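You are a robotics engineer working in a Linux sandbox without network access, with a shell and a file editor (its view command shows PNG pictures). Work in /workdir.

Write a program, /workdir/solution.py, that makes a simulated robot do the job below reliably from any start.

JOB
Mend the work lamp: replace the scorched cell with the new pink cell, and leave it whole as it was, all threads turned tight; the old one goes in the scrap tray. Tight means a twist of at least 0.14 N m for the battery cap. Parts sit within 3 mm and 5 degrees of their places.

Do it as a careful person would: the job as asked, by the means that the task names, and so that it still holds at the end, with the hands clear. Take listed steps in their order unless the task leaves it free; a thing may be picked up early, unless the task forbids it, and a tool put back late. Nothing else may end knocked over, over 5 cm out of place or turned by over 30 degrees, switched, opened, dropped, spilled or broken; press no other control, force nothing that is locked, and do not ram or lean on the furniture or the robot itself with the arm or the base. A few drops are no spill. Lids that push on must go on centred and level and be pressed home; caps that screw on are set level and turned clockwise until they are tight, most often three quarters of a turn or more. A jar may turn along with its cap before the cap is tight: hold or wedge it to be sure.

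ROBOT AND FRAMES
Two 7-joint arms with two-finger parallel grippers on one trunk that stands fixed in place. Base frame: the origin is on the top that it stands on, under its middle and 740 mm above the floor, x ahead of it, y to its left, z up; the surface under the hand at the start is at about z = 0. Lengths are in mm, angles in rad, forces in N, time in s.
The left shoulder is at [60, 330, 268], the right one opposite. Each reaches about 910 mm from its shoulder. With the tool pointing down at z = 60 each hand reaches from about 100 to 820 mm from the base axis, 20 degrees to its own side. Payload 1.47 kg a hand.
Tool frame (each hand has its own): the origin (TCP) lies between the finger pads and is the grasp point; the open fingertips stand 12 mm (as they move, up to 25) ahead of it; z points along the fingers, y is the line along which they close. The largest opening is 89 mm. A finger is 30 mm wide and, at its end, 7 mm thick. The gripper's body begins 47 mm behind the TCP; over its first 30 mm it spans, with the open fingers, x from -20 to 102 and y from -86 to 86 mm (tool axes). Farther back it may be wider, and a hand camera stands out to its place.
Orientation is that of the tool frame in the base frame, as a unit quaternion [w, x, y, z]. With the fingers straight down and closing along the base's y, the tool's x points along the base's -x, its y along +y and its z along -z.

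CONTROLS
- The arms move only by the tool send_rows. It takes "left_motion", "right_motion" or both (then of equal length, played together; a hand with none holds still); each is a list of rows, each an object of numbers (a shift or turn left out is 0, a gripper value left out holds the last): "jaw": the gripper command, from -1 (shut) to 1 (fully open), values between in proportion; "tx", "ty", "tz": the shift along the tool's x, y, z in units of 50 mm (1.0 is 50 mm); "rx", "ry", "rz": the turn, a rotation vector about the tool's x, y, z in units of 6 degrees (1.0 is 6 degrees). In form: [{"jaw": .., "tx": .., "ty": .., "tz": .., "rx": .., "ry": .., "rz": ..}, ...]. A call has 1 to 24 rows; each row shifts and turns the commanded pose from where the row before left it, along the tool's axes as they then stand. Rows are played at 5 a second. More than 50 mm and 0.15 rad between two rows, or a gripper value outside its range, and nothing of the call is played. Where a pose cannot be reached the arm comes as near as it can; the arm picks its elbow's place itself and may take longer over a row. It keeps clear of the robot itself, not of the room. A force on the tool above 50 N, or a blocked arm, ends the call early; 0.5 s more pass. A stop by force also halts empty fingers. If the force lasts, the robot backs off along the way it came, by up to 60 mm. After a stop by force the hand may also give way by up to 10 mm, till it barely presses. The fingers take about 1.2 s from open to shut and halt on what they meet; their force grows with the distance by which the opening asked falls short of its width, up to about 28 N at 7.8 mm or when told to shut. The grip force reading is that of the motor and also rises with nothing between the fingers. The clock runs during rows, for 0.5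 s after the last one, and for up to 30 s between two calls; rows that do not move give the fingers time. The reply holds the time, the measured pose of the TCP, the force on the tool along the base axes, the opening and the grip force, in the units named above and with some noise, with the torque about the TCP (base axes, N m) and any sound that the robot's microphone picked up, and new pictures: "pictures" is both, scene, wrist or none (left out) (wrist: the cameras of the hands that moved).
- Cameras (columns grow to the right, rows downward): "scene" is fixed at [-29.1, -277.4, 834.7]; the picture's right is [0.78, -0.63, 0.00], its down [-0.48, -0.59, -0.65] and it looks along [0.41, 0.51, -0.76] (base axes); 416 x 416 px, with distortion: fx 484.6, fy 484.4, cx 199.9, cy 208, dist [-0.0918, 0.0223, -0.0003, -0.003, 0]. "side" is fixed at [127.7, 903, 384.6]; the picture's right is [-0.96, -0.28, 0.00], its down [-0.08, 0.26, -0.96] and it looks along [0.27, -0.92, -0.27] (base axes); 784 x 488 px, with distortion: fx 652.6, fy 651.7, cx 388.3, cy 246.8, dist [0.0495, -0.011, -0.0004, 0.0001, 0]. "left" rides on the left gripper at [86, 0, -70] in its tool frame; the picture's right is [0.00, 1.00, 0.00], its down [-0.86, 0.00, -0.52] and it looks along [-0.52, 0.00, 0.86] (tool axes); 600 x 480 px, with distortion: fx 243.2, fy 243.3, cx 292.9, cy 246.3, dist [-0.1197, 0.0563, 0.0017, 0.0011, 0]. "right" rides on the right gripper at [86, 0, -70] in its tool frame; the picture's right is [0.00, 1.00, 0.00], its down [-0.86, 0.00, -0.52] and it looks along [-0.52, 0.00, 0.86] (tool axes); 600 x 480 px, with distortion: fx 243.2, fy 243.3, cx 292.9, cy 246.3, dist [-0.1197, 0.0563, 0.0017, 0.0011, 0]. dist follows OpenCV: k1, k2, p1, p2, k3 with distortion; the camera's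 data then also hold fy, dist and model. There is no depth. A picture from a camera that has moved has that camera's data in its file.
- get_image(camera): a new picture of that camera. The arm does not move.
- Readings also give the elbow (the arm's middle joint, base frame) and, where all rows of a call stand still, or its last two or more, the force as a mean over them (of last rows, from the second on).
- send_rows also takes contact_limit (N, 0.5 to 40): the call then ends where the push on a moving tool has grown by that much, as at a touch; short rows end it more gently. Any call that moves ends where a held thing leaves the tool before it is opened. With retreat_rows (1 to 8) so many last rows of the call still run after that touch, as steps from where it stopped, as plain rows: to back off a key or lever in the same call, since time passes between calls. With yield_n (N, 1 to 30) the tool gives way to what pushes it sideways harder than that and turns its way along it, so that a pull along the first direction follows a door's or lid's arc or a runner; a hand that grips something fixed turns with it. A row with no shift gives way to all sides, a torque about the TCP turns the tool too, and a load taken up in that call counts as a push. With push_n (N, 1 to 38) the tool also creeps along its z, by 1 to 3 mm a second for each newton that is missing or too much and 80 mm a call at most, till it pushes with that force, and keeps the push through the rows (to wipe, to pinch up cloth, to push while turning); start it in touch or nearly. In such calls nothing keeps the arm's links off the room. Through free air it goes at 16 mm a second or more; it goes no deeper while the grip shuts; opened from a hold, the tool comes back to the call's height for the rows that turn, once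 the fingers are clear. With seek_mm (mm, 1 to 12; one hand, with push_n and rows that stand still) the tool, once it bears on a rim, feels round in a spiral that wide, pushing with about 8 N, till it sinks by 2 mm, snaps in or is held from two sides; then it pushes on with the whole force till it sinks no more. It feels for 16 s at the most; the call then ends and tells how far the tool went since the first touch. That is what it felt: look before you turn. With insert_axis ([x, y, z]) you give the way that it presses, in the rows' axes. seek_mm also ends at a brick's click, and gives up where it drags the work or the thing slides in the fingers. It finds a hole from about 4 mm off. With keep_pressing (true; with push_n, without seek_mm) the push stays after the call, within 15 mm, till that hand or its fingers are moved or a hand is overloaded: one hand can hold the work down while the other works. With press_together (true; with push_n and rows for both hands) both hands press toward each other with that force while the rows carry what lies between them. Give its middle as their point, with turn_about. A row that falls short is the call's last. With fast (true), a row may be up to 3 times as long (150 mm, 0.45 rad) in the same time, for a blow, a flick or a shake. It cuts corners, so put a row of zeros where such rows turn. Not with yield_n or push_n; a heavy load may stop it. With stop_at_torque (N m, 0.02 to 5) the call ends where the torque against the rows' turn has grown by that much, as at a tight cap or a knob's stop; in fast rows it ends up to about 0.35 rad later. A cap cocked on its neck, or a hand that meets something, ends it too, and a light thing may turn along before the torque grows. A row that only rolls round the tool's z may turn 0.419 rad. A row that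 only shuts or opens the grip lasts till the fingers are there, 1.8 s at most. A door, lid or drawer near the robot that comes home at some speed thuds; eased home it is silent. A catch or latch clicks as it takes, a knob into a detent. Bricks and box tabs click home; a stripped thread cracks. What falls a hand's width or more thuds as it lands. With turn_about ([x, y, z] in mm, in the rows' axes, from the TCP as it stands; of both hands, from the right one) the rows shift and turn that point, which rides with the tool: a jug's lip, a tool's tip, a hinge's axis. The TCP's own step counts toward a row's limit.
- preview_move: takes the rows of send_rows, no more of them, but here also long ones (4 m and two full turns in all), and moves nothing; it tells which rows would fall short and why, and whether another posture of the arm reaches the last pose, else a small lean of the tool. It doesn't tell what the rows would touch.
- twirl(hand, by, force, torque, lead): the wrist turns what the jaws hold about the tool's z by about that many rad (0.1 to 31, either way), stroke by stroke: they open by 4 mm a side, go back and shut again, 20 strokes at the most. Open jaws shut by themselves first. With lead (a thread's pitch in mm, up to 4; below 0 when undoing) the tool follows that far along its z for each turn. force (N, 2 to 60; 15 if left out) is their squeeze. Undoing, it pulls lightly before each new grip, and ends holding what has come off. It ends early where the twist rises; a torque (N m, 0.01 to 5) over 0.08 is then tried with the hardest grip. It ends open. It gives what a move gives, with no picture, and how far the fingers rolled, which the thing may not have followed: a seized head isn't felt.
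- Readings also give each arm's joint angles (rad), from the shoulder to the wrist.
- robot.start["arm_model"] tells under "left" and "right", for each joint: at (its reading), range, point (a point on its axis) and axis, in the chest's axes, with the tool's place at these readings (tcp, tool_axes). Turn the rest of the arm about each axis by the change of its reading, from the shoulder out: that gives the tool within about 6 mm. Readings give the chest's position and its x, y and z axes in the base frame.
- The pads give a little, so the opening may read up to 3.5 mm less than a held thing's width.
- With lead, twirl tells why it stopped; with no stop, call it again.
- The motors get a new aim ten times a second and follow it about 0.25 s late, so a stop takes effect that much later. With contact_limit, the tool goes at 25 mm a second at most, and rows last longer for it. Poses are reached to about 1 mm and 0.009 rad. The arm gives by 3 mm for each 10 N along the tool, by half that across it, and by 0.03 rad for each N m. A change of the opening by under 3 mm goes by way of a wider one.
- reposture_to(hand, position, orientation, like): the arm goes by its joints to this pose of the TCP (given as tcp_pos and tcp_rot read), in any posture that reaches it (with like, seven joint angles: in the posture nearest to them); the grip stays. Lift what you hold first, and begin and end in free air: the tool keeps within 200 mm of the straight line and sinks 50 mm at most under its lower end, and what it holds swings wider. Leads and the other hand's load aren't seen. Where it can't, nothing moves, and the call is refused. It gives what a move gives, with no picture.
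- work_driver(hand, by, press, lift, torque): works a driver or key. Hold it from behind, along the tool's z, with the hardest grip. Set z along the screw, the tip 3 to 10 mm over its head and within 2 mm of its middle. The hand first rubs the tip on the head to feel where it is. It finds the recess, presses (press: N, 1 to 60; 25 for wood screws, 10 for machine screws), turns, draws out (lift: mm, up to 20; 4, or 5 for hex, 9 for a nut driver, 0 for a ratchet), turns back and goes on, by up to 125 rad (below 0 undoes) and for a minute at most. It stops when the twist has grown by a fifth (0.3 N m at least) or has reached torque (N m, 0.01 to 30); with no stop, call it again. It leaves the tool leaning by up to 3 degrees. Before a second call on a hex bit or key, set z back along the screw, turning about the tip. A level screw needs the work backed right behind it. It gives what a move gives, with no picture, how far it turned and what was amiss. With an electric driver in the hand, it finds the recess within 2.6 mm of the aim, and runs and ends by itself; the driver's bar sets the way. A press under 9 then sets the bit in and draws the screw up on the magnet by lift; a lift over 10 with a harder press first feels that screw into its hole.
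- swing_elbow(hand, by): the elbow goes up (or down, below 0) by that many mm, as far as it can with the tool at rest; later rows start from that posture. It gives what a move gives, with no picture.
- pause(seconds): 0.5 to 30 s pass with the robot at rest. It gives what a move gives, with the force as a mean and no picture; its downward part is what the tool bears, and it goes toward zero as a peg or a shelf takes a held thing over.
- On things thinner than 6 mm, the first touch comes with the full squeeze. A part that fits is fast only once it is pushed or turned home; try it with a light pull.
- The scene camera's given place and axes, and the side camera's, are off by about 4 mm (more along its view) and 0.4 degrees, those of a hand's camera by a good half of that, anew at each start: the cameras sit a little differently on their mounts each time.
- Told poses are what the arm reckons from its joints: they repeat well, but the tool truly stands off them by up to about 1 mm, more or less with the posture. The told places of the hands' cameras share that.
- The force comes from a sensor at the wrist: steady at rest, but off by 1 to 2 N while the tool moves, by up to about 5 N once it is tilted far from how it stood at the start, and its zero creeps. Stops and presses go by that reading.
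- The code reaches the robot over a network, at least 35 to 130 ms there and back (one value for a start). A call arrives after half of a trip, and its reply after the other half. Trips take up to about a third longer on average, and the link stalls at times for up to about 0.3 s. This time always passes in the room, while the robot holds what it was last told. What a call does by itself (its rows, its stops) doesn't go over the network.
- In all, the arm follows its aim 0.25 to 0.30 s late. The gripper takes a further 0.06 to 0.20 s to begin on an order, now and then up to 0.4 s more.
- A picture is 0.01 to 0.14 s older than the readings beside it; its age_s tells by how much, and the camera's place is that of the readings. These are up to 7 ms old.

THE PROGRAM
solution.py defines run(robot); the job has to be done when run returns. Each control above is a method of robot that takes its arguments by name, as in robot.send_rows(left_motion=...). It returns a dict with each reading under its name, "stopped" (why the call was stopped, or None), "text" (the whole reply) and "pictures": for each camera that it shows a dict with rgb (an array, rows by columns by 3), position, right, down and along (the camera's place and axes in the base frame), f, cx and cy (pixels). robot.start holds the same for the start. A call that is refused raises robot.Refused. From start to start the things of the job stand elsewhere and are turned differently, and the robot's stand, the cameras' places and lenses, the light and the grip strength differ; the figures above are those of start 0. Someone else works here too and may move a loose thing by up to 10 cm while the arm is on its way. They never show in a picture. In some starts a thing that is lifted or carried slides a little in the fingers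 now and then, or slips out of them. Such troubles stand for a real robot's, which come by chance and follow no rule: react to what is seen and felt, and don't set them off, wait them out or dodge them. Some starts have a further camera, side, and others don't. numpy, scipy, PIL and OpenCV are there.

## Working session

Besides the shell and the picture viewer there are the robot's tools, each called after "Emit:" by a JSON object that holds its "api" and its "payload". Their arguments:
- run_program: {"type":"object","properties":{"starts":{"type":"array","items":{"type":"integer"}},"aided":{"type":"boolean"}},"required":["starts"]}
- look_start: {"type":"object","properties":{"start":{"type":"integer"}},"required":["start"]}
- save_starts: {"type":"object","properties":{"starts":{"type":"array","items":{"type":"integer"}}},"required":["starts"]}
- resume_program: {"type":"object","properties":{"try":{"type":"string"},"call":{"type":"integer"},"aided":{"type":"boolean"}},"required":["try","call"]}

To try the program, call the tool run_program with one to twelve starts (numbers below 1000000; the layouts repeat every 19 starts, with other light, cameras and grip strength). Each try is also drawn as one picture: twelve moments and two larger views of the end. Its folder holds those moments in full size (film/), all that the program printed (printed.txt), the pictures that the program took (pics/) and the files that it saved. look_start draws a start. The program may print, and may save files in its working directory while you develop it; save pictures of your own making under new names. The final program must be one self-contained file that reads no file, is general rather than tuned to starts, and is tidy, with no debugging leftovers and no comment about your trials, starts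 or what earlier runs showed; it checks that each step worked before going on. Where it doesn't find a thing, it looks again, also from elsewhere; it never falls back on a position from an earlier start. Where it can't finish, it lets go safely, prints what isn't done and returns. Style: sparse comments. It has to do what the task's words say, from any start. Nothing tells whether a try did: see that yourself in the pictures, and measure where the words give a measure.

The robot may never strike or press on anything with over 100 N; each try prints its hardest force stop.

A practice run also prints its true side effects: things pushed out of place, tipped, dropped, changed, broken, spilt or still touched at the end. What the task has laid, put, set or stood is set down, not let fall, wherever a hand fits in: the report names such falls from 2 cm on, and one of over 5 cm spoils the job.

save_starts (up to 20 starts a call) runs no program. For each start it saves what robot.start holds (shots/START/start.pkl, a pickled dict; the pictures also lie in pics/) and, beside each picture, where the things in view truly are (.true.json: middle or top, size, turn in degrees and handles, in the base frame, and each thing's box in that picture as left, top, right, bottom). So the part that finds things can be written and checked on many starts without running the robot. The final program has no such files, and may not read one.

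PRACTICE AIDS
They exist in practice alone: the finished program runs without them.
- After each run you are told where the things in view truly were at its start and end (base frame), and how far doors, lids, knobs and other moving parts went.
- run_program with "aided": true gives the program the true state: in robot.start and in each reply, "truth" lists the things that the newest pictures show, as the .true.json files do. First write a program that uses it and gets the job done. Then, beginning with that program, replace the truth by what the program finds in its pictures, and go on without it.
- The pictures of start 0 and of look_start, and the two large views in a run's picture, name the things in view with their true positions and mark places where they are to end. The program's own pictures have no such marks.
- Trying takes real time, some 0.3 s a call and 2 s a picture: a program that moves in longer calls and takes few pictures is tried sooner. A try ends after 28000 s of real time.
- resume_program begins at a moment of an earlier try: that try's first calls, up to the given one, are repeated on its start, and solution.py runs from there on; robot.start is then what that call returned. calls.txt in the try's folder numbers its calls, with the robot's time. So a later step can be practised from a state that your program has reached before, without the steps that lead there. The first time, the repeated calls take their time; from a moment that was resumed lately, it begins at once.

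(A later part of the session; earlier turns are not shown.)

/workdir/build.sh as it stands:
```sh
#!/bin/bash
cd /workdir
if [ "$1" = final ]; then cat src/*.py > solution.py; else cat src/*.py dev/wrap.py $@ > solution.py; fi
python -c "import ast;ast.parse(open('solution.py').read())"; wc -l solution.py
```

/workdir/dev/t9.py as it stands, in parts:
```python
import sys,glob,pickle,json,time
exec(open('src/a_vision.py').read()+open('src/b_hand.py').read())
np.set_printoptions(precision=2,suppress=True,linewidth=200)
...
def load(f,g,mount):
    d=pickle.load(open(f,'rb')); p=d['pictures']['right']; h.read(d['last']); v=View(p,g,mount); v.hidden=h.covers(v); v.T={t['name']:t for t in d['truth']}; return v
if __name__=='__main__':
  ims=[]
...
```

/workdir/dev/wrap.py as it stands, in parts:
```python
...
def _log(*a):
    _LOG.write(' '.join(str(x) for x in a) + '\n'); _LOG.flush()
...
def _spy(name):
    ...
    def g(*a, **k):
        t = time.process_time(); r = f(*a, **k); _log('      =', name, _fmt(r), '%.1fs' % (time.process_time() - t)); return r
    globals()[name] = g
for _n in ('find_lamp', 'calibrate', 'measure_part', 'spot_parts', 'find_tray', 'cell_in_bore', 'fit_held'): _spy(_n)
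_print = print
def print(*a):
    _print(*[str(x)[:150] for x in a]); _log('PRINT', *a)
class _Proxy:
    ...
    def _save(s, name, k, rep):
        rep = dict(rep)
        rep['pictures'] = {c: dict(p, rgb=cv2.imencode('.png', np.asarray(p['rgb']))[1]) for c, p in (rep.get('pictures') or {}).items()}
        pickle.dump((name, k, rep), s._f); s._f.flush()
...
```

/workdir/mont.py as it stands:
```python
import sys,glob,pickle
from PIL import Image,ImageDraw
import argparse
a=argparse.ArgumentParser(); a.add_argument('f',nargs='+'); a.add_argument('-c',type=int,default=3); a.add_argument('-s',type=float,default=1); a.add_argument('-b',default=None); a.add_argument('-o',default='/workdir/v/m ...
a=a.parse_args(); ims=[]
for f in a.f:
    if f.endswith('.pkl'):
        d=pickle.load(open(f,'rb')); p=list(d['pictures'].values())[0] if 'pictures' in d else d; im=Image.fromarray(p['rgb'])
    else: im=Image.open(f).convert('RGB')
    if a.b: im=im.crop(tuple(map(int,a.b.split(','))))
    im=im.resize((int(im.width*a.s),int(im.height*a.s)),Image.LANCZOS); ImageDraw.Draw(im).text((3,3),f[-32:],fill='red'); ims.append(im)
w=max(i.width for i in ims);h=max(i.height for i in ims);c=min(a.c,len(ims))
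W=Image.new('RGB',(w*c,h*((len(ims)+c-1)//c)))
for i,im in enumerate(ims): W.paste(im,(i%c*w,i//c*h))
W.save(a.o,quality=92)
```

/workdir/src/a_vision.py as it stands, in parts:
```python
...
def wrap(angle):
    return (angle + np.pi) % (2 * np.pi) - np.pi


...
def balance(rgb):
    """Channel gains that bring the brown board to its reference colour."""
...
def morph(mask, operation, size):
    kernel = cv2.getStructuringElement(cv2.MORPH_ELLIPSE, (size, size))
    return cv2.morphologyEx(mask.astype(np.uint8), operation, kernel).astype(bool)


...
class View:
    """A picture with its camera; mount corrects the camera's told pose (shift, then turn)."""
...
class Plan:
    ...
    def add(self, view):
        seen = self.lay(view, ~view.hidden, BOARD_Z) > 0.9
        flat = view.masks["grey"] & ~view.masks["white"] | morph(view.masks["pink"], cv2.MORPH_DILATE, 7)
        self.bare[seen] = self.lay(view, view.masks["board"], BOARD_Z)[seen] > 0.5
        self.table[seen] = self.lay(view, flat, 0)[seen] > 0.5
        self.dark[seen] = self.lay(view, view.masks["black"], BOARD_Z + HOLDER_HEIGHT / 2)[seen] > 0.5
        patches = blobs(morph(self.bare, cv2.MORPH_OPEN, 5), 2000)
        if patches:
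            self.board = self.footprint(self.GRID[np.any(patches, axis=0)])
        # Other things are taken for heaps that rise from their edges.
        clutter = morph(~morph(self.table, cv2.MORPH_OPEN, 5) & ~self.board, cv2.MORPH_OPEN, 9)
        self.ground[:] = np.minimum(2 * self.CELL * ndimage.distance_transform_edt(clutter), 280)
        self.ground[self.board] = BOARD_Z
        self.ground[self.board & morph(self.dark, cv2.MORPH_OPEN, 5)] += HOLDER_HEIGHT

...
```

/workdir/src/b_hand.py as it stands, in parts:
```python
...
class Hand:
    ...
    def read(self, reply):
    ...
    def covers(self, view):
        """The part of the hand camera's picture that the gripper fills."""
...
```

View /workdir/v/m.png

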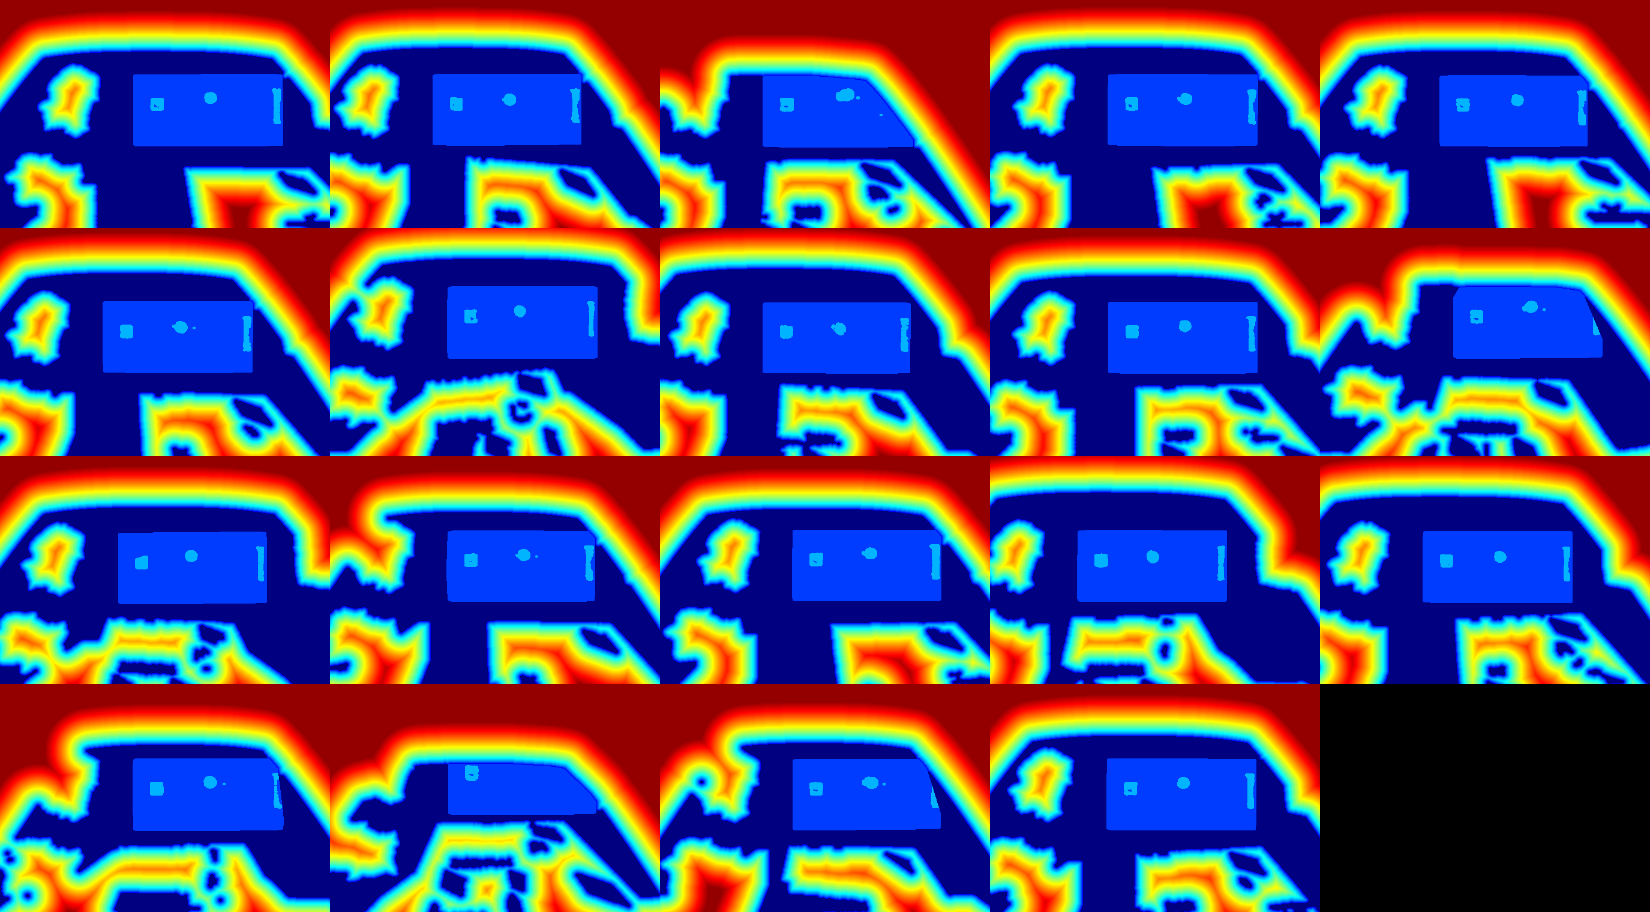

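```bash
cd /workdir && python - <<'E'
s=open('src/a_vision.py').read()
s=s.replace('''        clutter = morph(~morph(self.table, cv2.MORPH_OPEN, 5) & ~self.board, cv2.MORPH_OPEN, 9)
''','''        level = morph(morph(self.table, cv2.MORPH_OPEN, 5) | self.board, cv2.MORPH_CLOSE, 9)
        clutter = ~ndimage.binary_propagation(self.board, mask=level)
''')
open('src/a_vision.py','w').write(s)
E
./build.sh
```

```text
1267 solution.py
```

Emit:
{"api": "run_program", "payload": {"starts": [0]}}

```text
start 0: the program ran to its end; ended at 595 s after 349 calls; force stops 0; side effects: none; picture: runs/007_start0/film.png
truly, at the start (base frame, mm): pink cell middle [419.0, -103.0, 45.0], turned 105.0 degrees; battery cap middle [322.0, 70.0, 79.0], turned -90.0 degrees; scrap tin top [352.0, 267.0, 14.0], turned -90.0 degrees; scrap tray middle [352.0, 267.0, 25.0], turned -90.0 degrees; work lamp middle [320.0, 92.0, 40.0], turned -90.0 degrees; folded t-shirt middle [317.0, 535.0, 52.0], turned -90.0 degrees; repair board middle [367.0, 92.0, 13.0], turned -90.0 degrees; work lamp leaflet middle [646.0, 214.0, 133.0], turned -90.0 degrees; folded t-shirt middle [322.0, 530.0, 31.0], turned -89.0 degrees; folded t-shirt middle [325.0, 534.0, 10.0], turned -91.0 degrees; blue t-shirt middle [329.0, -350.0, 25.0], its own corners (two of the hem, then the upper outer ends) [[328.0, -265.0, 2.0], [296.0, -349.0, 14.0], [429.0, -328.0, 1.0], [255.0, -335.0, 1.0]], the middle of its top edge [416.0, -417.0, 3.0], 19% lying open
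truly, at the end (base frame, mm): pink cell middle [419.0, -103.0, 45.0], turned 105.0 degrees; battery cap middle [399.0, -1.0, 25.0], turned 166.0 degrees; scorched cell middle [421.0, 160.0, 45.0], turned -73.0 degrees; scrap tin top [352.0, 267.0, 14.0], turned -90.0 degrees; scrap tray middle [352.0, 267.0, 25.0], turned -90.0 degrees; folded t-shirt middle [317.0, 535.0, 52.0], turned -90.0 degrees; work lamp middle [314.0, 89.0, 40.0], turned -73.0 degrees; folded t-shirt middle [322.0, 530.0, 31.0], turned -89.0 degrees; folded t-shirt middle [325.0, 534.0, 10.0], turned -91.0 degrees; repair board middle [367.0, 92.0, 13.0], turned -90.0 degrees; work lamp leaflet middle [646.0, 214.0, 133.0], turned -90.0 degrees
Setback: a pose is out of reach
Setback: a pose is out of reach
Setback: a pose is out of reach
Setback: a pose is out of reach
Setback: a pose is out of reach
Setback: stopped in row 11 (right hand): the arm was blocked (forearm on something outside); the commanded pose is now the measured one
Setback: a pose is out of reach
Setback: a pose is out of reach
Not done: putting the scorched cell in the scrap tray; putting the pink cell in the lamp; putting the cap back on; screwing the cap tight
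```

```bash
cd /workdir && grep -v "travel>pass_through" runs/007_start0/log.txt | sed 's/remove_cap>//' | cut -c1-170 | head -100
```

```text
1 2.7 clear_left_hand>move>pass_through  [383.3, -81.0, 374.1] az -180.0 t -0.1 F [-0.1, -0.1, -0.1] T [0.02, -0.01, -0.01] w 88.8 
2 get_image study_lamp>look 
      = find_lamp [<neck[321.22  71.89  10.  ] -89.8> #100 #18] 0.1s
4 get_image study_lamp>search_lamp>surveys>look_past_load>look 
      = find_lamp [<neck[322.25  71.29  10.  ] -89.6> #78 #19] 0.1s
6 get_image study_lamp>look 
      = find_lamp [<neck[322.47  72.13  10.  ] -89.2> #70 #34] 0.1s
8 get_image study_lamp>look 
      = find_lamp None 0.1s
10 get_image study_lamp>look 
      = find_lamp [<neck[323.31  71.57  10.  ] -90.2> #115 #62] 0.1s
12 get_image study_lamp>look 
      = find_lamp [<neck[322.91  70.62  10.  ] -88.8> #109 #59] 0.1s
14 get_image study_lamp>look 
      = find_lamp [<neck[321.33  71.44  10.  ] -89.2> #85 #43] 0.1s
16 get_image study_lamp>look 
      = find_lamp [<neck[323.49  70.01  10.  ] -88.8> #83 #40] 0.1s
19 get_image study_lamp>look 
      = find_lamp [<neck[323.56  71.65  10.  ] -90.0> #96 #43] 0.1s
      = calibrate [<neck[322.34  70.58  10.  ] -89.7> [-1.37 -1.56  2.8  -0.    0.   -0.  ] 0.24983072040292598] 0.2s
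21 get_image study_bench>surveys>look_past_load>look 
      = find_tray <box[351. 273.  10.] -0.0> 2.3s
      = spot_parts [<pink cell c[ 421.85 -104.46   42.75] a[0. 0. 1.] low 8.0>] 0.1s
23 get_image look_at_lamp>look 
      = find_lamp [<neck[322.3  70.6  10. ] -89.7> #80 #51] 0.1s
24 37.5 grip_cap>grip>set_jaws  [351.6, 70.5, 139.9] az 179.9 t 0.2 F [0.1, 0.1, 0.1] T [-0.01, 0.01, -0.01] w 52.9 
28 47.8 grip_cap>grip>shift  [321.3, 70.5, 124.8] az -78.2 t 0.3 F [-0.4, 0.5, 0.2] T [-0.07, -0.05, 0.0] w 52.9 
29 50.4 grip_cap>grip>feel>shift {'contact_limit': 3.0} [322.7, 71.0, 98.3] az -78.2 t 0.3 F [0.1, 0.1, 0.3] T [-0.01, 0.01, 0.0] w 52.9 
30 51.8 grip_cap>grip>set_jaws  [322.5, 70.8, 98.5] az -78.1 t 0.3 F [-2.1, 1.4, 0.4] T [0.04, 0.07, 0.01] w 33.9 
31 52.6 screw>shift  [322.2, 70.8, 98.4] az -78.2 t 0.3 F [-2.4, -0.2, 5.3] T [-0.07, -0.01, 0.04] w 33.9 
32 53.4 screw>shift  [321.9, 71.4, 98.2] az -74.8 t 0.1 F [-4.5, -0.7, 9.4] T [-0.17, 0.07, -0.24] w 33.9 
33 54.2 screw>shift  [321.9, 71.3, 98.2] az -66.8 t 0.1 F [-2.8, -1.1, 9.9] T [-0.04, -0.05, -0.23] w 33.9 
34 55.2 screw>shift  [321.8, 71.2, 98.3] az -53.6 t 0.1 F [-4.2, -2.6, 12.4] T [-0.06, -0.09, -0.11] w 33.9 
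35 56.5 screw>shift  [321.7, 71.0, 98.4] az -33.6 t 0.2 F [-2.7, -1.3, 10.0] T [0.0, -0.03, -0.04] w 33.9 
36 58.3 screw>shift  [321.5, 70.2, 98.6] az 11.7 t 0.2 F [-1.5, 0.4, 5.8] T [0.1, -0.11, -0.03] w 33.9 
37 60.1 screw>shift  [321.9, 69.7, 98.8] az 56.5 t 0.3 F [-0.3, -0.4, 5.9] T [0.08, -0.1, -0.03] w 33.9 
38 61.9 screw>shift  [322.4, 69.7, 99.2] az 101.3 t 0.1 F [1.2, -0.5, 4.0] T [0.12, -0.12, -0.03] w 33.9 
39 63.7 screw>shift  [322.9, 70.0, 99.3] az 146.5 t 0.0 F [2.0, 1.0, 4.4] T [0.06, -0.15, -0.03] w 33.9 
40 65.5 screw>shift  [322.7, 70.3, 99.4] az -168.3 t -0.4 F [1.7, 2.9, 3.0] T [0.07, -0.05, -0.03] w 33.9 
41 66.4 regrip_cap>screw>shift  [322.8, 70.4, 99.4] az -168.3 t -0.1 F [1.5, 2.1, 2.0] T [0.05, -0.03, -0.03] w 33.9 
42 67.6 regrip_cap>set_jaws  [320.8, 69.5, 97.3] az -168.3 t 0.3 F [-0.3, 0.0, -0.4] T [0.01, -0.05, 0.0] w 49.3 
43 73.0 regrip_cap>move>pass_through  [321.5, 70.5, 99.4] az 21.2 t 0.5 F [-0.6, -0.1, -0.4] T [0.03, -0.1, 0.01] w 49.3 
44 76.4 regrip_cap>move>pass_through  [322.2, 70.2, 101.5] az -78.4 t -0.1 F [-0.3, 0.4, -0.5] T [-0.05, -0.05, 0.0] w 49.3 
45 77.2 regrip_cap>move>pass_through  [322.7, 71.2, 99.2] az -77.8 t 0.2 F [-0.1, 0.2, 0.1] T [-0.02, -0.03, -0.01] w 49.3 
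46 78.7 regrip_cap>set_jaws  [322.3, 70.8, 99.2] az -77.7 t 0.1 F [-2.8, 0.8, 0.3] T [0.03, 0.04, 0.01] w 33.6 
47 79.5 screw>shift  [322.1, 70.9, 99.2] az -77.7 t 0.2 F [-2.5, -0.5, 2.3] T [-0.03, -0.03, 0.01] w 33.6 
48 81.3 screw>shift  [321.6, 70.6, 99.3] az -33.1 t 0.1 F [-3.2, -1.4, 4.9] T [-0.07, -0.07, -0.05] w 33.6 
49 83.1 screw>shift  [323.1, 69.6, 99.2] az 11.8 t 0.2 F [-1.4, -3.1, 4.3] T [0.15, -0.19, -0.03] w 33.6 
50 85.0 screw>shift  [323.3, 69.1, 99.3] az 57.0 t 0.3 F [0.6, -1.8, 3.7] T [0.14, -0.15, -0.04] w 33.6 
51 86.8 screw>shift  [324.0, 68.9, 99.7] az 102.0 t 0.2 F [1.2, -2.7, 5.4] T [-0.06, -0.05, -0.05] w 33.6 
52 88.6 screw>shift  [322.7, 70.5, 99.8] az 146.8 t 0.3 F [1.0, 2.7, 2.4] T [0.08, -0.06, -0.03] w 33.6 
53 90.4 screw>shift  [322.5, 70.8, 100.1] az -167.9 t -0.0 F [0.6, 2.7, 4.2] T [-0.07, -0.09, -0.04] w 33.6 
54 91.2 regrip_cap>screw>shift  [322.3, 70.6, 100.1] az -167.9 t -0.0 F [1.3, 2.8, 1.0] T [0.05, -0.1, -0.03] w 33.6 
55 92.4 regrip_cap>set_jaws  [322.1, 69.8, 99.3] az -167.9 t 0.1 F [-0.6, -0.1, -0.1] T [0.01, -0.1, 0.0] w 49.3 
56 97.9 regrip_cap>move>pass_through  [321.6, 69.9, 101.5] az 21.4 t -0.2 F [-0.7, -0.2, 0.1] T [0.04, -0.12, -0.01] w 49.3 
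57 101.3 regrip_cap>move>pass_through  [321.4, 69.7, 102.2] az -78.3 t 0.2 F [-0.5, 0.2, -0.2] T [-0.02, -0.07, 0.01] w 49.3 
58 102.1 regrip_cap>move>pass_through  [322.0, 70.6, 101.0] az -78.1 t -0.2 F [-0.9, 0.3, 0.2] T [-0.04, -0.14, 0.0] w 49.3 
59 103.3 regrip_cap>set_jaws  [321.8, 70.6, 101.1] az -78.1 t -0.2 F [-1.6, -0.2, 0.1] T [0.0, -0.14, 0.0] w 33.9 
60 104.2 screw>shift  [322.0, 70.5, 101.1] az -78.1 t -0.2 F [-3.3, -0.9, 4.0] T [-0.04, -0.06, 0.0] w 33.9 
61 106.0 screw>shift  [322.1, 70.7, 101.3] az -33.2 t -0.1 F [-1.2, -0.4, 3.4] T [0.13, -0.18, -0.03] w 33.9 
62 107.8 screw>shift  [321.9, 70.8, 101.5] az 11.8 t 0.2 F [-0.7, 0.4, 3.5] T [0.07, 0.12, -0.03] w 33.9 
63 109.6 screw>shift  [322.3, 70.6, 101.7] az 57.0 t 0.2 F [-1.0, 1.7, 2.9] T [-0.09, 0.08, -0.02] w 33.9 
64 111.5 screw>shift  [322.1, 70.8, 101.9] az 102.3 t 0.1 F [-2.6, -0.4, 5.8] T [-0.16, 0.11, -0.03] w 33.9 
65 113.3 screw>shift  [321.8, 70.7, 102.1] az 147.0 t -0.0 F [-2.3, 0.4, 4.4] T [-0.15, 0.05, -0.03] w 33.9 
66 115.2 screw>shift  [321.8, 70.6, 102.4] az -168.0 t -0.1 F [-2.3, -1.5, 4.9] T [-0.02, -0.04, -0.04] w 33.9 
67 116.0 regrip_cap>screw>shift  [321.7, 70.4, 102.4] az -168.0 t -0.2 F [0.3, 1.6, 2.6] T [-0.02, -0.06, 0.0] w 33.9 
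68 117.2 regrip_cap>set_jaws  [321.7, 70.0, 101.1] az -168.1 t -0.1 F [-0.6, 0.0, 0.0] T [0.0, -0.09, 0.0] w 49.3 
69 122.6 regrip_cap>move>pass_through  [322.3, 70.2, 104.3] az 21.3 t -0.3 F [-0.5, -0.2, -0.1] T [0.02, -0.08, 0.0] w 49.3 
70 126.1 regrip_cap>move>pass_through  [321.7, 70.3, 104.6] az -78.2 t 0.3 F [-0.8, 0.0, -0.2] T [0.0, -0.13, 0.0] w 49.3 
71 126.9 regrip_cap>move>pass_through  [321.7, 70.2, 102.8] az -78.1 t -0.1 F [-0.5, 0.3, -0.4] T [-0.04, -0.08, 0.0] w 49.3 
72 128.3 regrip_cap>set_jaws  [322.1, 69.9, 102.9] az -78.1 t -0.1 F [0.0, 0.5, -0.3] T [-0.04, -0.1, -0.02] w 33.9 
73 129.1 screw>shift  [322.3, 69.7, 102.8] az -78.1 t -0.1 F [-0.6, -0.7, 1.9] T [-0.03, -0.05, -0.02] w 33.9 
74 131.0 screw>shift  [321.5, 70.7, 103.3] az -33.1 t -0.3 F [-1.8, 0.4, 4.2] T [-0.13, 0.04, -0.04] w 33.9 
75 132.8 screw>shift  [321.6, 70.6, 103.6] az 11.8 t 0.0 F [-0.8, 2.8, 2.0] T [0.02, -0.1, -0.02] w 33.9 
76 134.7 screw>shift  [320.9, 70.3, 103.5] az 57.1 t -0.2 F [-2.2, 0.6, 4.6] T [-0.2, -0.2, -0.03] w 33.9 
77 136.5 screw>shift  [320.8, 69.8, 103.9] az 102.2 t -0.0 F [-2.8, -0.3, 4.4] T [-0.12, -0.07, -0.01] w 33.9 
78 138.3 screw>shift  [320.5, 69.4, 104.1] az 147.0 t 0.4 F [-3.3, -0.4, 4.1] T [0.03, -0.03, -0.03] w 33.9 
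79 140.1 screw>shift  [321.9, 68.4, 104.1] az -168.2 t -0.1 F [-0.4, -2.8, 3.6] T [0.17, -0.18, -0.03] w 33.9 
80 140.9 regrip_cap>screw>shift  [321.9, 68.8, 104.3] az -168.2 t -0.0 F [-0.4, -2.8, 2.1] T [0.13, -0.13, -0.02] w 33.9 
81 142.1 regrip_cap>set_jaws  [321.0, 69.3, 104.1] az -168.2 t -0.0 F [-0.3, 0.1, 0.1] T [-0.01, -0.05, 0.0] w 49.3 
82 147.6 regrip_cap>move>pass_through  [321.9, 69.5, 106.9] az 21.0 t -0.1 F [-0.6, 0.0, 0.1] T [0.01, -0.1, -0.01] w 49.3 
83 151.0 regrip_cap>move>pass_through  [321.6, 69.7, 107.2] az -78.4 t 0.0 F [-0.3, 0.0, -0.2] T [0.0, -0.05, 0.0] w 49.3 
84 151.8 regrip_cap>move>pass_through  [321.1, 68.9, 105.0] az -78.3 t 0.0 F [-0.8, -0.2, -0.2] T [0.01, -0.11, 0.0] w 49.3 
85 153.2 regrip_cap>set_jaws  [321.7, 69.3, 105.2] az -78.3 t 0.0 F [0.7, -0.6, 0.5] T [0.06, -0.14, -0.01] w 33.9 
86 154.0 screw>shift  [321.8, 69.3, 105.2] az -78.3 t 0.0 F [1.0, 1.0, 1.5] T [0.03, -0.09, -0.01] w 33.9 
87 155.8 screw>shift  [321.4, 69.2, 105.2] az -33.0 t 0.1 F [-0.5, -1.1, 5.2] T [-0.03, -0.08, 0.0] w 33.9 
88 157.7 screw>shift  [321.3, 68.2, 105.1] az 12.0 t -0.1 F [-0.1, -0.3, 2.9] T [-0.03, -0.12, -0.01] w 33.9 
89 159.5 screw>shift  [321.6, 68.1, 105.1] az 57.1 t -0.2 F [1.0, -0.8, 3.1] T [0.04, -0.17, -0.01] w 33.9 
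90 160.3 cap_lifts>screw>shift  [321.7, 68.1, 105.1] az 57.0 t -0.2 F [-0.1, -1.1, 1.4] T [0.02, -0.09, 0.0] w 33.9 
91 161.7 cap_lifts>shift  [322.0, 68.3, 107.8] az 56.9 t -0.1 F [-0.2, -0.1, 0.0] T [0.02, -0.03, 0.01] w 33.9 
94 169.2 park>set_down>feel>shift {'contact_limit': 3.0} [399.9, -0.2, 46.4] az 179.9 t 0.5 F [-0.6, -0.7, 0.9] T [0.0, -0.03, 0.0] w 33.9 STOP stopped in row 6 (right ha
95 170.4 park>set_down>release>set_jaws  [400.0, -0.1, 46.3] az 179.9 t 0.5 F [-0.2, 0.0, -0.1] T [0.01, -0.03, 0.0] w 49.3 
96 171.9 park>set_down>release>shift  [400.0, -0.2, 77.9] az 179.9 t 0.3 F [-0.3, 0.2, -0.1] T [-0.03, -0.05, -0.01] w 49.3 
99 get_image look_at_lamp>look 
      = find_lamp [<neck[322.74  68.57  10.  ] -72.1> #127 #55] 0.1s
101 get_image scrap_old_cell>look_at_lamp>look 
      = find_lamp [<neck[322.79  68.59  10.  ] -72.1> #113 #55] 0.1s
      = cell_in_bore scorched cell 0.0s
102 176.6 scrap_old_cell>take>grip>set_jaws  [352.8, 69.5, 140.1] az -179.5 t -0.1 F [-0.4, -0.1, 0.2] T [0.01, -0.05, -0.01] w 39.2 
105 179.1 scrap_old_cell>take>grip>shift  [322.9, 68.8, 118.1] az 179.9 t 0.1 F [-0.2, 0.0, 0.1] T [0.0, -0.05, -0.01] w 39.2 
```

```bash
cd /workdir && grep -n -m2 -B14 "PRINT" runs/007_start0/log.txt | cut -c1-220; python - <<'E'
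import pickle
f=open('/workdir/runs/007_start0/replies.pkl','rb'); i=0
while True:
    try: n,k,r=pickle.load(f)
    except EOFError: break
    if 'right_elbow' in r and (i%12==0 or r['stopped']): print(i,r['right_tcp_pos'],r['right_joint angles'],r['right_elbow'],r['left_elbow'])
    i+=1
    if i>190: break
E
```

```text
115-101 get_image scrap_old_cell>look_at_lamp>look 
116-      = find_lamp [<neck[322.79  68.59  10.  ] -72.1> #113 #55] 0.1s
117-      = cell_in_bore scorched cell 0.0s
118-102 176.6 scrap_old_cell>take>grip>set_jaws  [352.8, 69.5, 140.1] az -179.5 t -0.1 F [-0.4, -0.1, 0.2] T [0.01, -0.05, -0.01] w 39.2 
119-103 177.4 scrap_old_cell>take>grip>travel>pass_through  [323.1, 67.4, 139.9] az 179.9 t -0.2 F [-0.3, 0.6, 0.1] T [-0.09, -0.04, -0.01] w 39.2 
120-104 178.2 scrap_old_cell>take>grip>travel>pass_through  [322.2, 69.7, 127.1] az 179.9 t 0.0 F [-0.1, 0.2, 0.5] T [-0.02, -0.02, -0.01] w 39.2 
121-105 179.1 scrap_old_cell>take>grip>shift  [322.9, 68.8, 118.1] az 179.9 t 0.1 F [-0.2, 0.0, 0.1] T [0.0, -0.05, -0.01] w 39.2 
122-106 181.1 scrap_old_cell>take>grip>feel>shift {'contact_limit': 3.0} [322.4, 68.2, 98.1] az 179.9 t 0.1 F [-0.6, -0.3, 0.3] T [0.04, -0.09, -0.01] w 39.2 
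123-107 182.5 scrap_old_cell>take>grip>set_jaws  [322.3, 68.1, 98.0] az 179.9 t 0.1 F [-0.2, -0.1, 0.1] T [0.02, -0.04, 0.0] w 20.7 
124-108 183.9 scrap_old_cell>look_past_load>look>travel>pass_through  [322.6, 68.2, 158.4] az 179.9 t 0.1 F [-0.3, 0.1, -0.6] T [-0.02, -0.05, -0.01] w 20.7 
125-109 187.2 scrap_old_cell>look_past_load>look>travel>pass_through  [351.2, 273.9, 139.8] az 179.9 t 0.1 F [0.0, 0.0, -0.7] T [0.01, -0.01, 0.0] w 20.7 
126-110 get_image scrap_old_cell>look_past_load>look 
127-      = find_tray None 2.0s
128-111 191.7 scrap_old_cell>surveys>look_past_load>look>travel>pass_through  [349.2, 270.5, 294.3] az -179.7 t -0.1 F [-0.5, 0.0, -1.0] T [0.01, -0.09, -0.01] w 20.7 
129:PRINT Setback: a pose is out of reach
--
144-124 get_image scrap_old_cell>locate>inspect>look 
145-      = measure_part None 0.3s
146-125 214.2 scrap_old_cell>locate>surveys>look_past_load>look>travel>pass_through  [369.9, 160.1, 329.9] az -180.0 t -0.0 F [-0.7, 0.3, 0.0] T [-0.05, -0.11, -0.01] w 44.8 
147-126 get_image scrap_old_cell>locate>surveys>look_past_load>look 
148-      = spot_parts [] 1.1s
149-127 217.3 scrap_old_cell>locate>surveys>look_past_load>look>travel>pass_through  [370.3, 10.1, 330.3] az -180.0 t -0.0 F [-0.3, 0.1, 0.4] T [-0.03, -0.06, -0.02] w 44.8 
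150-128 get_image scrap_old_cell>locate>surveys>look_past_load>look 
151-      = spot_parts [<scorched cell c[322.58  67.64  42.75] a[0. 0. 1.] low 8.0>] 0.6s
152-129 222.1 scrap_old_cell>locate>inspect>look>travel>pass_through  [322.5, 68.4, 139.8] az 105.1 t 0.0 F [-0.4, 0.2, 0.0] T [-0.03, -0.07, -0.01] w 44.8 
153-130 get_image scrap_old_cell>locate>inspect>look 
154-131 225.0 scrap_old_cell>locate>inspect>look>travel>pass_through  [322.8, 67.4, 140.3] az -179.8 t -0.1 F [-0.2, 0.0, 0.3] T [-0.01, -0.04, -0.01] w 44.8 
155-132 get_image scrap_old_cell>locate>inspect>look 
156-      = measure_part None 0.4s
157-133 228.3 scrap_old_cell>locate>surveys>look_past_load>look>travel>pass_through  [369.6, 294.7, 212.2] az 179.8 t -0.1 F [-0.2, 0.5, 0.6] T [-0.08, -0.03, -0.01] w 44.8 
158:PRINT Setback: a pose is out of reach
0 [383.3, -81.0, 374.1] [0.754, -0.23, -0.084, 1.864, -0.021, 1.504, -2.466] [51.9, -343.9, 565.0] [-9.1, 481.9, 513.9]
24 [351.6, 70.5, 139.9] [0.819, 0.192, 0.126, 2.073, -0.024, 0.881, -2.183] [127.9, -247.0, 545.9] [-65.9, 586.1, 351.0]
36 [321.5, 70.2, 98.6] [1.045, 0.208, -0.054, 2.187, 0.014, 0.744, 0.777] [119.1, -235.0, 543.9] [-65.9, 585.9, 351.9]
48 [321.6, 70.6, 99.3] [1.084, 0.209, -0.093, 2.182, 0.026, 0.749, 1.552] [117.0, -233.1, 544.1] [-65.8, 586.0, 352.0]
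60 [322.0, 70.5, 101.1] [1.15, 0.206, -0.161, 2.185, 0.047, 0.747, 2.32] [113.0, -233.1, 544.0] [-65.8, 586.0, 352.0]
72 [322.1, 69.9, 102.9] [1.119, 0.204, -0.133, 2.178, 0.045, 0.763, 2.32] [114.0, -233.9, 544.0] [-65.8, 586.0, 352.0]
84 [321.1, 68.9, 105.0] [1.105, 0.194, -0.117, 2.183, 0.031, 0.764, 2.335] [114.0, -237.1, 544.9] [-65.8, 586.0, 352.0]
94 [399.9, -0.2, 46.4] [0.557, 0.319, 0.209, 2.224, -0.099, 0.613, -2.302] [174.0, -245.9, 530.1] [-67.2, 586.0, 352.0]
96 [400.0, -0.2, 77.9] [0.543, 0.248, 0.227, 2.211, -0.073, 0.695, -2.32] [157.9, -257.3, 540.1] [-67.2, 586.0, 352.0]
108 [322.6, 68.2, 158.4] [0.639, 0.112, 0.358, 2.124, -0.049, 0.915, -2.115] [115.1, -266.9, 554.1] [-67.0, 586.1, 352.0]
114 [421.0, 159.9, 90.2] [0.703, 0.628, 0.29, 1.599, -0.208, 0.942, -2.077] [213.2, -181.2, 476.0] [-67.0, 586.1, 352.0]
144 [442.7, 178.8, 140.1] [0.733, 0.672, 0.269, 1.37, -0.182, 1.129, -0.805] [214.9, -171.1, 466.0] [-67.0, 586.1, 352.0]
168 [442.9, 179.7, 139.8] [0.508, 0.738, 0.607, 1.37, -0.435, 1.162, -1.981] [244.8, -192.1, 456.0] [-67.0, 586.1, 352.0]
180 [453.0, 165.7, 140.2] [0.588, 0.677, 0.436, 1.401, -0.295, 1.126, -0.764] [231.1, -188.8, 467.1] [-67.0, 586.1, 352.0]
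```

```bash
cd /workdir && cat > dev/rp.py <<'E'
import sys,glob,pickle,json,time,re
exec(''.join(open(f).read() for f in sorted(glob.glob('/workdir/src/*.py'))))
np.set_printoptions(precision=2,suppress=True,linewidth=220)
class Run:
    def __init__(s,name):
        s.dir=name if name.startswith('runs') else glob.glob(f'/workdir/runs/{name}')[0]; f=open(s.dir+'/replies.pkl','rb'); s.calls=[]
        while True:
            try: s.calls.append(pickle.load(f))
            except Exception: break
        s.start=s.calls[0][2]; s.hand=Hand(s,'right'); s.gains=balance(cv2.imdecode(s.start['pictures']['right']['rgb'],1))
        s.log=open(s.dir+'/log.txt').read(); s.pics=[(int(a),b) for a,b in re.findall(r'^(\d+) get_image (\S+)',s.log,re.M)]
        s.mount=np.zeros(6); m=re.findall(r'MOUNT (.*)',s.log)
        if m: s.mount=np.array(eval(m[-1]))
    def view(s,n,mount=None):
        p=dict(s.calls[n][2]['pictures']['right']); p['rgb']=cv2.imdecode(p['rgb'],1)
        k=n
        while 'right_tcp_pos' not in s.calls[k][2]: k-=1
        s.hand.read(s.calls[k][2]); v=View(p,s.gains,s.mount if mount is None else mount); v.hidden=s.hand.covers(v); v.tcp=(s.hand.pos,s.hand.axes); v.n=n; return v
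def sheet(ims,cols=3,scale=1,out='/workdir/v/m.jpg',labels=None):
    ims=[cv2.resize(np.ascontiguousarray(np.clip(i,0,255).astype(np.uint8)),None,fx=scale,fy=scale,interpolation=cv2.INTER_CUBIC if scale>1 else cv2.INTER_AREA) for i in ims]
    for i,l in zip(ims,labels or []): cv2.putText(i,str(l),(3,14),0,0.5,(0,255,0),1)
    while len(ims)%cols: ims.append(ims[0]*0)
    cv2.imwrite(out,np.vstack([np.hstack(ims[i:i+cols]) for i in range(0,len(ims),cols)])[...,::-1])
if __name__=='__main__':
    import argparse
    a=argparse.ArgumentParser(); a.add_argument('r'); a.add_argument('n',nargs='+',type=int); a.add_argument('-c',type=int,default=3); a.add_argument('-s',type=float,default=1); a.add_argument('-b',default='0,0,600,400'); a=a.parse_args()
    r=Run(a.r); l,t,ri,b=map(int,a.b.split(','))
    sheet([r.view(n).rgb[t:b,l:ri]*1.4 for n in a.n],a.c,a.s,labels=a.n)
E
python - <<'E'
s=open('/workdir/dev/wrap.py').read()
s=s.replace("(time.process_time() - t)); return r","(time.process_time() - t))\n        if name == 'calibrate': _log('MOUNT', r[1].tolist())\n        return r")
open('/workdir/dev/wrap.py','w').write(s)
E
echo "MOUNT [-1.37,-1.56,2.8,0,0.002,0]" >> runs/007_start0/log.txt
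grep -B3 "blocked" runs/007_start0/log.txt | cut -c1-250 | head -5; for r in runs/006_*; do grep "T work lamp" $r/log.txt | awk '{printf "%s ",$7}'; echo; done; python dev/rp.py 007_start0 8 110 122 124 126 128
```

```text
251 431.0 scrap_old_cell>locate>inspect>look>travel>pass_through  [321.8, 68.5, 139.5] az 179.9 t -0.0 F [0.0, 0.2, -0.3] T [-0.05, -0.01, -0.01] w 84.8 
252 get_image scrap_old_cell>locate>inspect>look 
      = measure_part None 0.3s
253 435.8 scrap_old_cell>locate>surveys>look_past_load>look>travel>pass_through  [280.5, -202.4, 154.9] az 169.0 t -0.2 F [-0.4, 0.3, -0.2] T [-0.05, -0.08, -0.02] w 84.8 STOP stopped in row 11 (right hand): the arm was blocked (forearm on something 
PRINT Setback: stopped in row 11 (right hand): the arm was blocked (forearm on something outside); the commanded pose is now the measured one
-90.0 -90.0 -88.0 -89.0 -89.0 -89.0 -89.0 -89.0 -89.0 -89.0 -99.0 
-90.0 -90.0 -87.0 -88.0 -88.0 -88.0 -87.0 -87.0 -103.0 
-90.0 -90.0 -90.0 -90.0 -90.0 -90.0 -90.0 -90.0 -90.0 
-90.0 -90.0 -87.0 -87.0 -87.0 -87.0 -87.0 -76.0 -76.0 -76.0 -83.0 
-90.0 -90.0 -89.0 -90.0 -90.0 -90.0 -90.0 -90.0 -90.0 -90.0 -95.0 
-90.0 -90.0 -85.0 -85.0 -85.0 -85.0 -85.0 -84.0 -84.0 -84.0 -90.0 
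-90.0 -90.0 -82.0 -82.0 -82.0 -82.0 -84.0 -84.0 -88.0 
-90.0 -90.0 -90.0 -90.0 -90.0 -90.0 -90.0 -72.0 -71.0 -71.0 -77.0 
-90.0 -90.0 -88.0 -89.0 -89.0 -89.0 -89.0 -89.0 -91.0 
-90.0 -90.0 -86.0 -87.0 -87.0 -87.0 -87.0 -75.0 -74.0 -74.0 -88.0 
-90.0 -90.0 -89.0 -90.0 -90.0 -90.0 -90.0 -90.0 -91.0 
-90.0 -90.0 -89.0 -89.0 -89.0 -89.0 -89.0 -89.0 -95.0 
```

View /workdir/v/m.jpg

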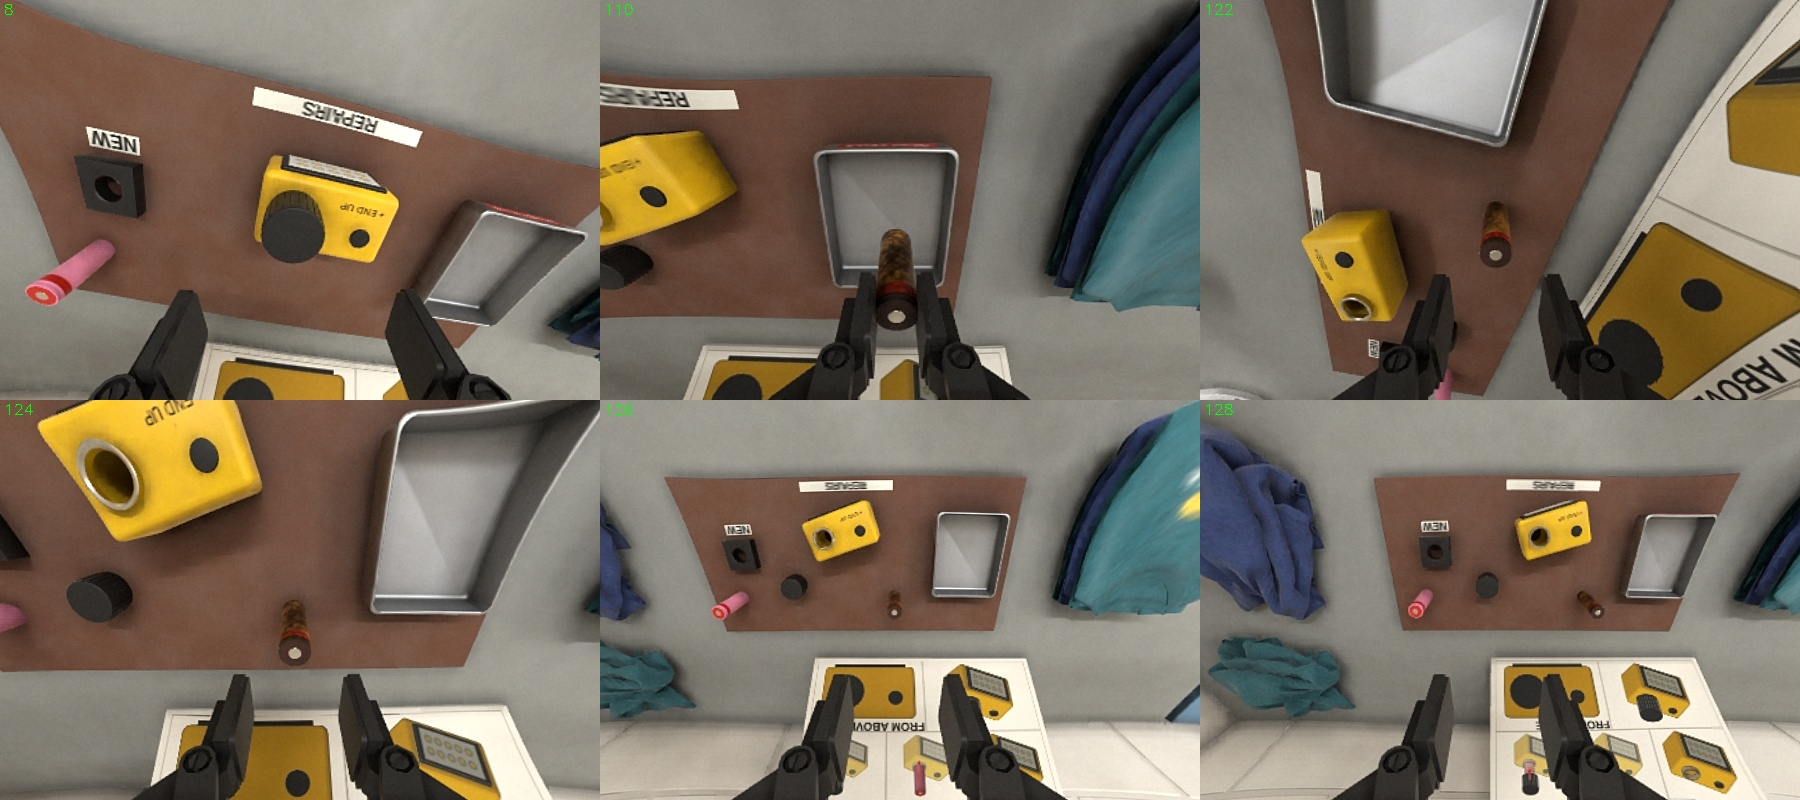

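View /workdir/runs/007_start0/film.png

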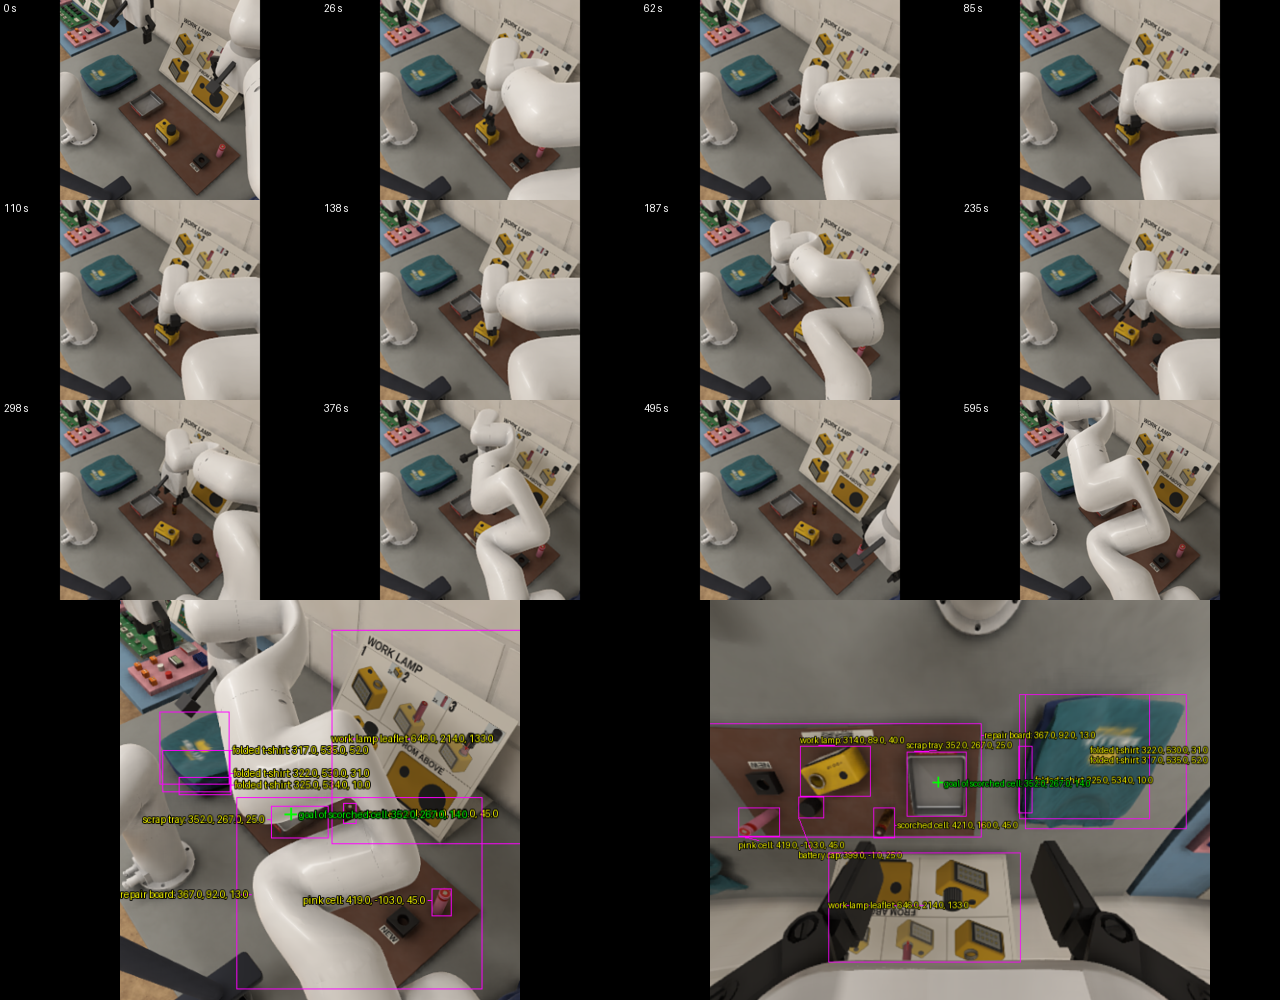

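```bash
cd /workdir && python - <<'E'
__name__='x'; exec(open('dev/rp.py').read())
r=Run('007_start0')
for i,(n,k,rep) in enumerate(r.calls):
    if 'right_elbow' in rep and (240<i<262 or (i>190 and rep['right_tcp_pos'][1]<-100)): print(i,rep['right_tcp_pos'],rep['right_joint angles'],rep['right_elbow'],(rep['stopped'] or '')[:30])
print(r.calls[253][1]['right_motion'][8:12])
for s in (0,3,11):
  for c in ('scene','side'):
    print([(t['name'],t.get('centre'),t.get('size')) for t in json.load(open(f'shots/{s}/pics/000_{c}.true.json'))['things'] if not any(w in t['name'] for w in ('cell','lamp','cap','scrap','shirt','board'))])
E
python mont.py shots/{0,11,13}/pics/000_side.png -c 3 -s 0.8
```

```text
191 [275.7, -209.8, 330.3] [0.047, -0.848, 0.283, 2.393, 0.209, 1.574, -2.707] [-126.9, -324.0, 500.0] 
242 [451.0, 166.9, 141.0] [0.422, 0.752, 0.7, 1.384, -0.497, 1.185, -0.656] [255.8, -205.2, 453.9] 
244 [450.1, 167.4, 139.1] [0.297, 0.846, 0.922, 1.381, -0.682, 1.241, -1.874] [278.0, -220.1, 438.1] 
246 [356.0, 88.5, 329.6] [-0.152, 0.346, 1.328, 1.593, -0.337, 1.47, -1.944] [178.1, -297.0, 539.0] 
248 [323.6, 68.2, 141.1] [0.044, 0.23, 0.977, 2.142, -0.25, 0.881, -0.661] [153.0, -282.0, 547.0] 
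249 [322.2, 68.1, 140.0] [0.044, 0.23, 0.979, 2.147, -0.25, 0.878, -0.663] [153.0, -282.0, 547.0] 
251 [321.8, 68.5, 139.5] [-0.169, 0.37, 1.229, 2.129, -0.438, 0.932, -1.831] [188.9, -301.9, 535.0] 
253 [280.5, -202.4, 154.9] [-1.787, 0.983, 2.344, 2.815, -0.688, 1.218, -1.841] [49.1, -556.1, 461.0] stopped in row 11 (right hand)
254 [280.5, -202.5, 155.0] [-1.787, 0.984, 2.342, 2.815, -0.689, 1.218, -1.841] [49.0, -557.1, 461.2] 
255 [280.5, -202.4, 154.9] [-1.787, 0.984, 2.342, 2.815, -0.689, 1.218, -1.841] [49.0, -557.1, 461.2] 
256 [280.5, -202.4, 154.9] [-1.787, 0.984, 2.342, 2.815, -0.689, 1.218, -1.841] [49.0, -557.1, 461.2] 
257 [352.9, 67.5, 139.9] [-0.108, 0.393, 1.122, 2.066, -0.44, 0.946, -1.888] [197.1, -296.9, 529.8] 
259 [315.1, 89.7, 330.2] [-0.239, 0.147, 1.353, 1.702, -0.147, 1.405, -2.004] [124.1, -293.1, 556.1] 
261 [276.0, -61.8, 330.4] [-0.082, -0.651, 0.698, 2.159, 0.405, 1.52, -2.663] [-81.9, -283.9, 525.8] 
289 [275.6, -211.0, 328.1] [-1.723, 1.007, 2.63, 2.382, -0.431, 1.688, -1.88] [51.9, -555.1, 463.0] 
290 [275.6, -210.8, 330.9] [-1.717, 0.993, 2.63, 2.367, -0.426, 1.698, -1.88] [53.0, -552.1, 465.8] 
331 [274.7, -212.0, 329.6] [-1.845, 0.958, 2.686, 2.386, -0.37, 1.651, -1.957] [25.0, -541.1, 474.9] 
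[{'tx': -0.0048097828570040505, 'ty': -0.23336773578454392, 'tz': -0.44867754061655046, 'rx': 5.4693708782064056e-09, 'ry': 7.855163383044373e-07, 'rz': 0.07588489985973983}, {'tx': -0.000501404203305763, 'ty': -0.017554464796064567, 'tz': -0.670264491752278, 'rx': 1.5900737394820913e-10, 'ry': 5.910022374845141e-08, 'rz': 0.005709354312154525}, {'tx': -0.0005118954666032798, 'ty': -0.017554161890305117, 'tz': -0.6702644917551202, 'rx': 1.2367240195971545e-10, 'ry': 5.9100223748451376e-08, 'rz': 0.005709354312154365}, {'tx': -0.0005223865469232058, 'ty': -0.017553852709581704, 'tz': -0.6702644917580933, 'rx': 8.833742997122278e-11, 'ry': 5.910022374845136e-08, 'rz': 0.005709354312154448}]
[]
[]
[]
[]
[]
[]
```

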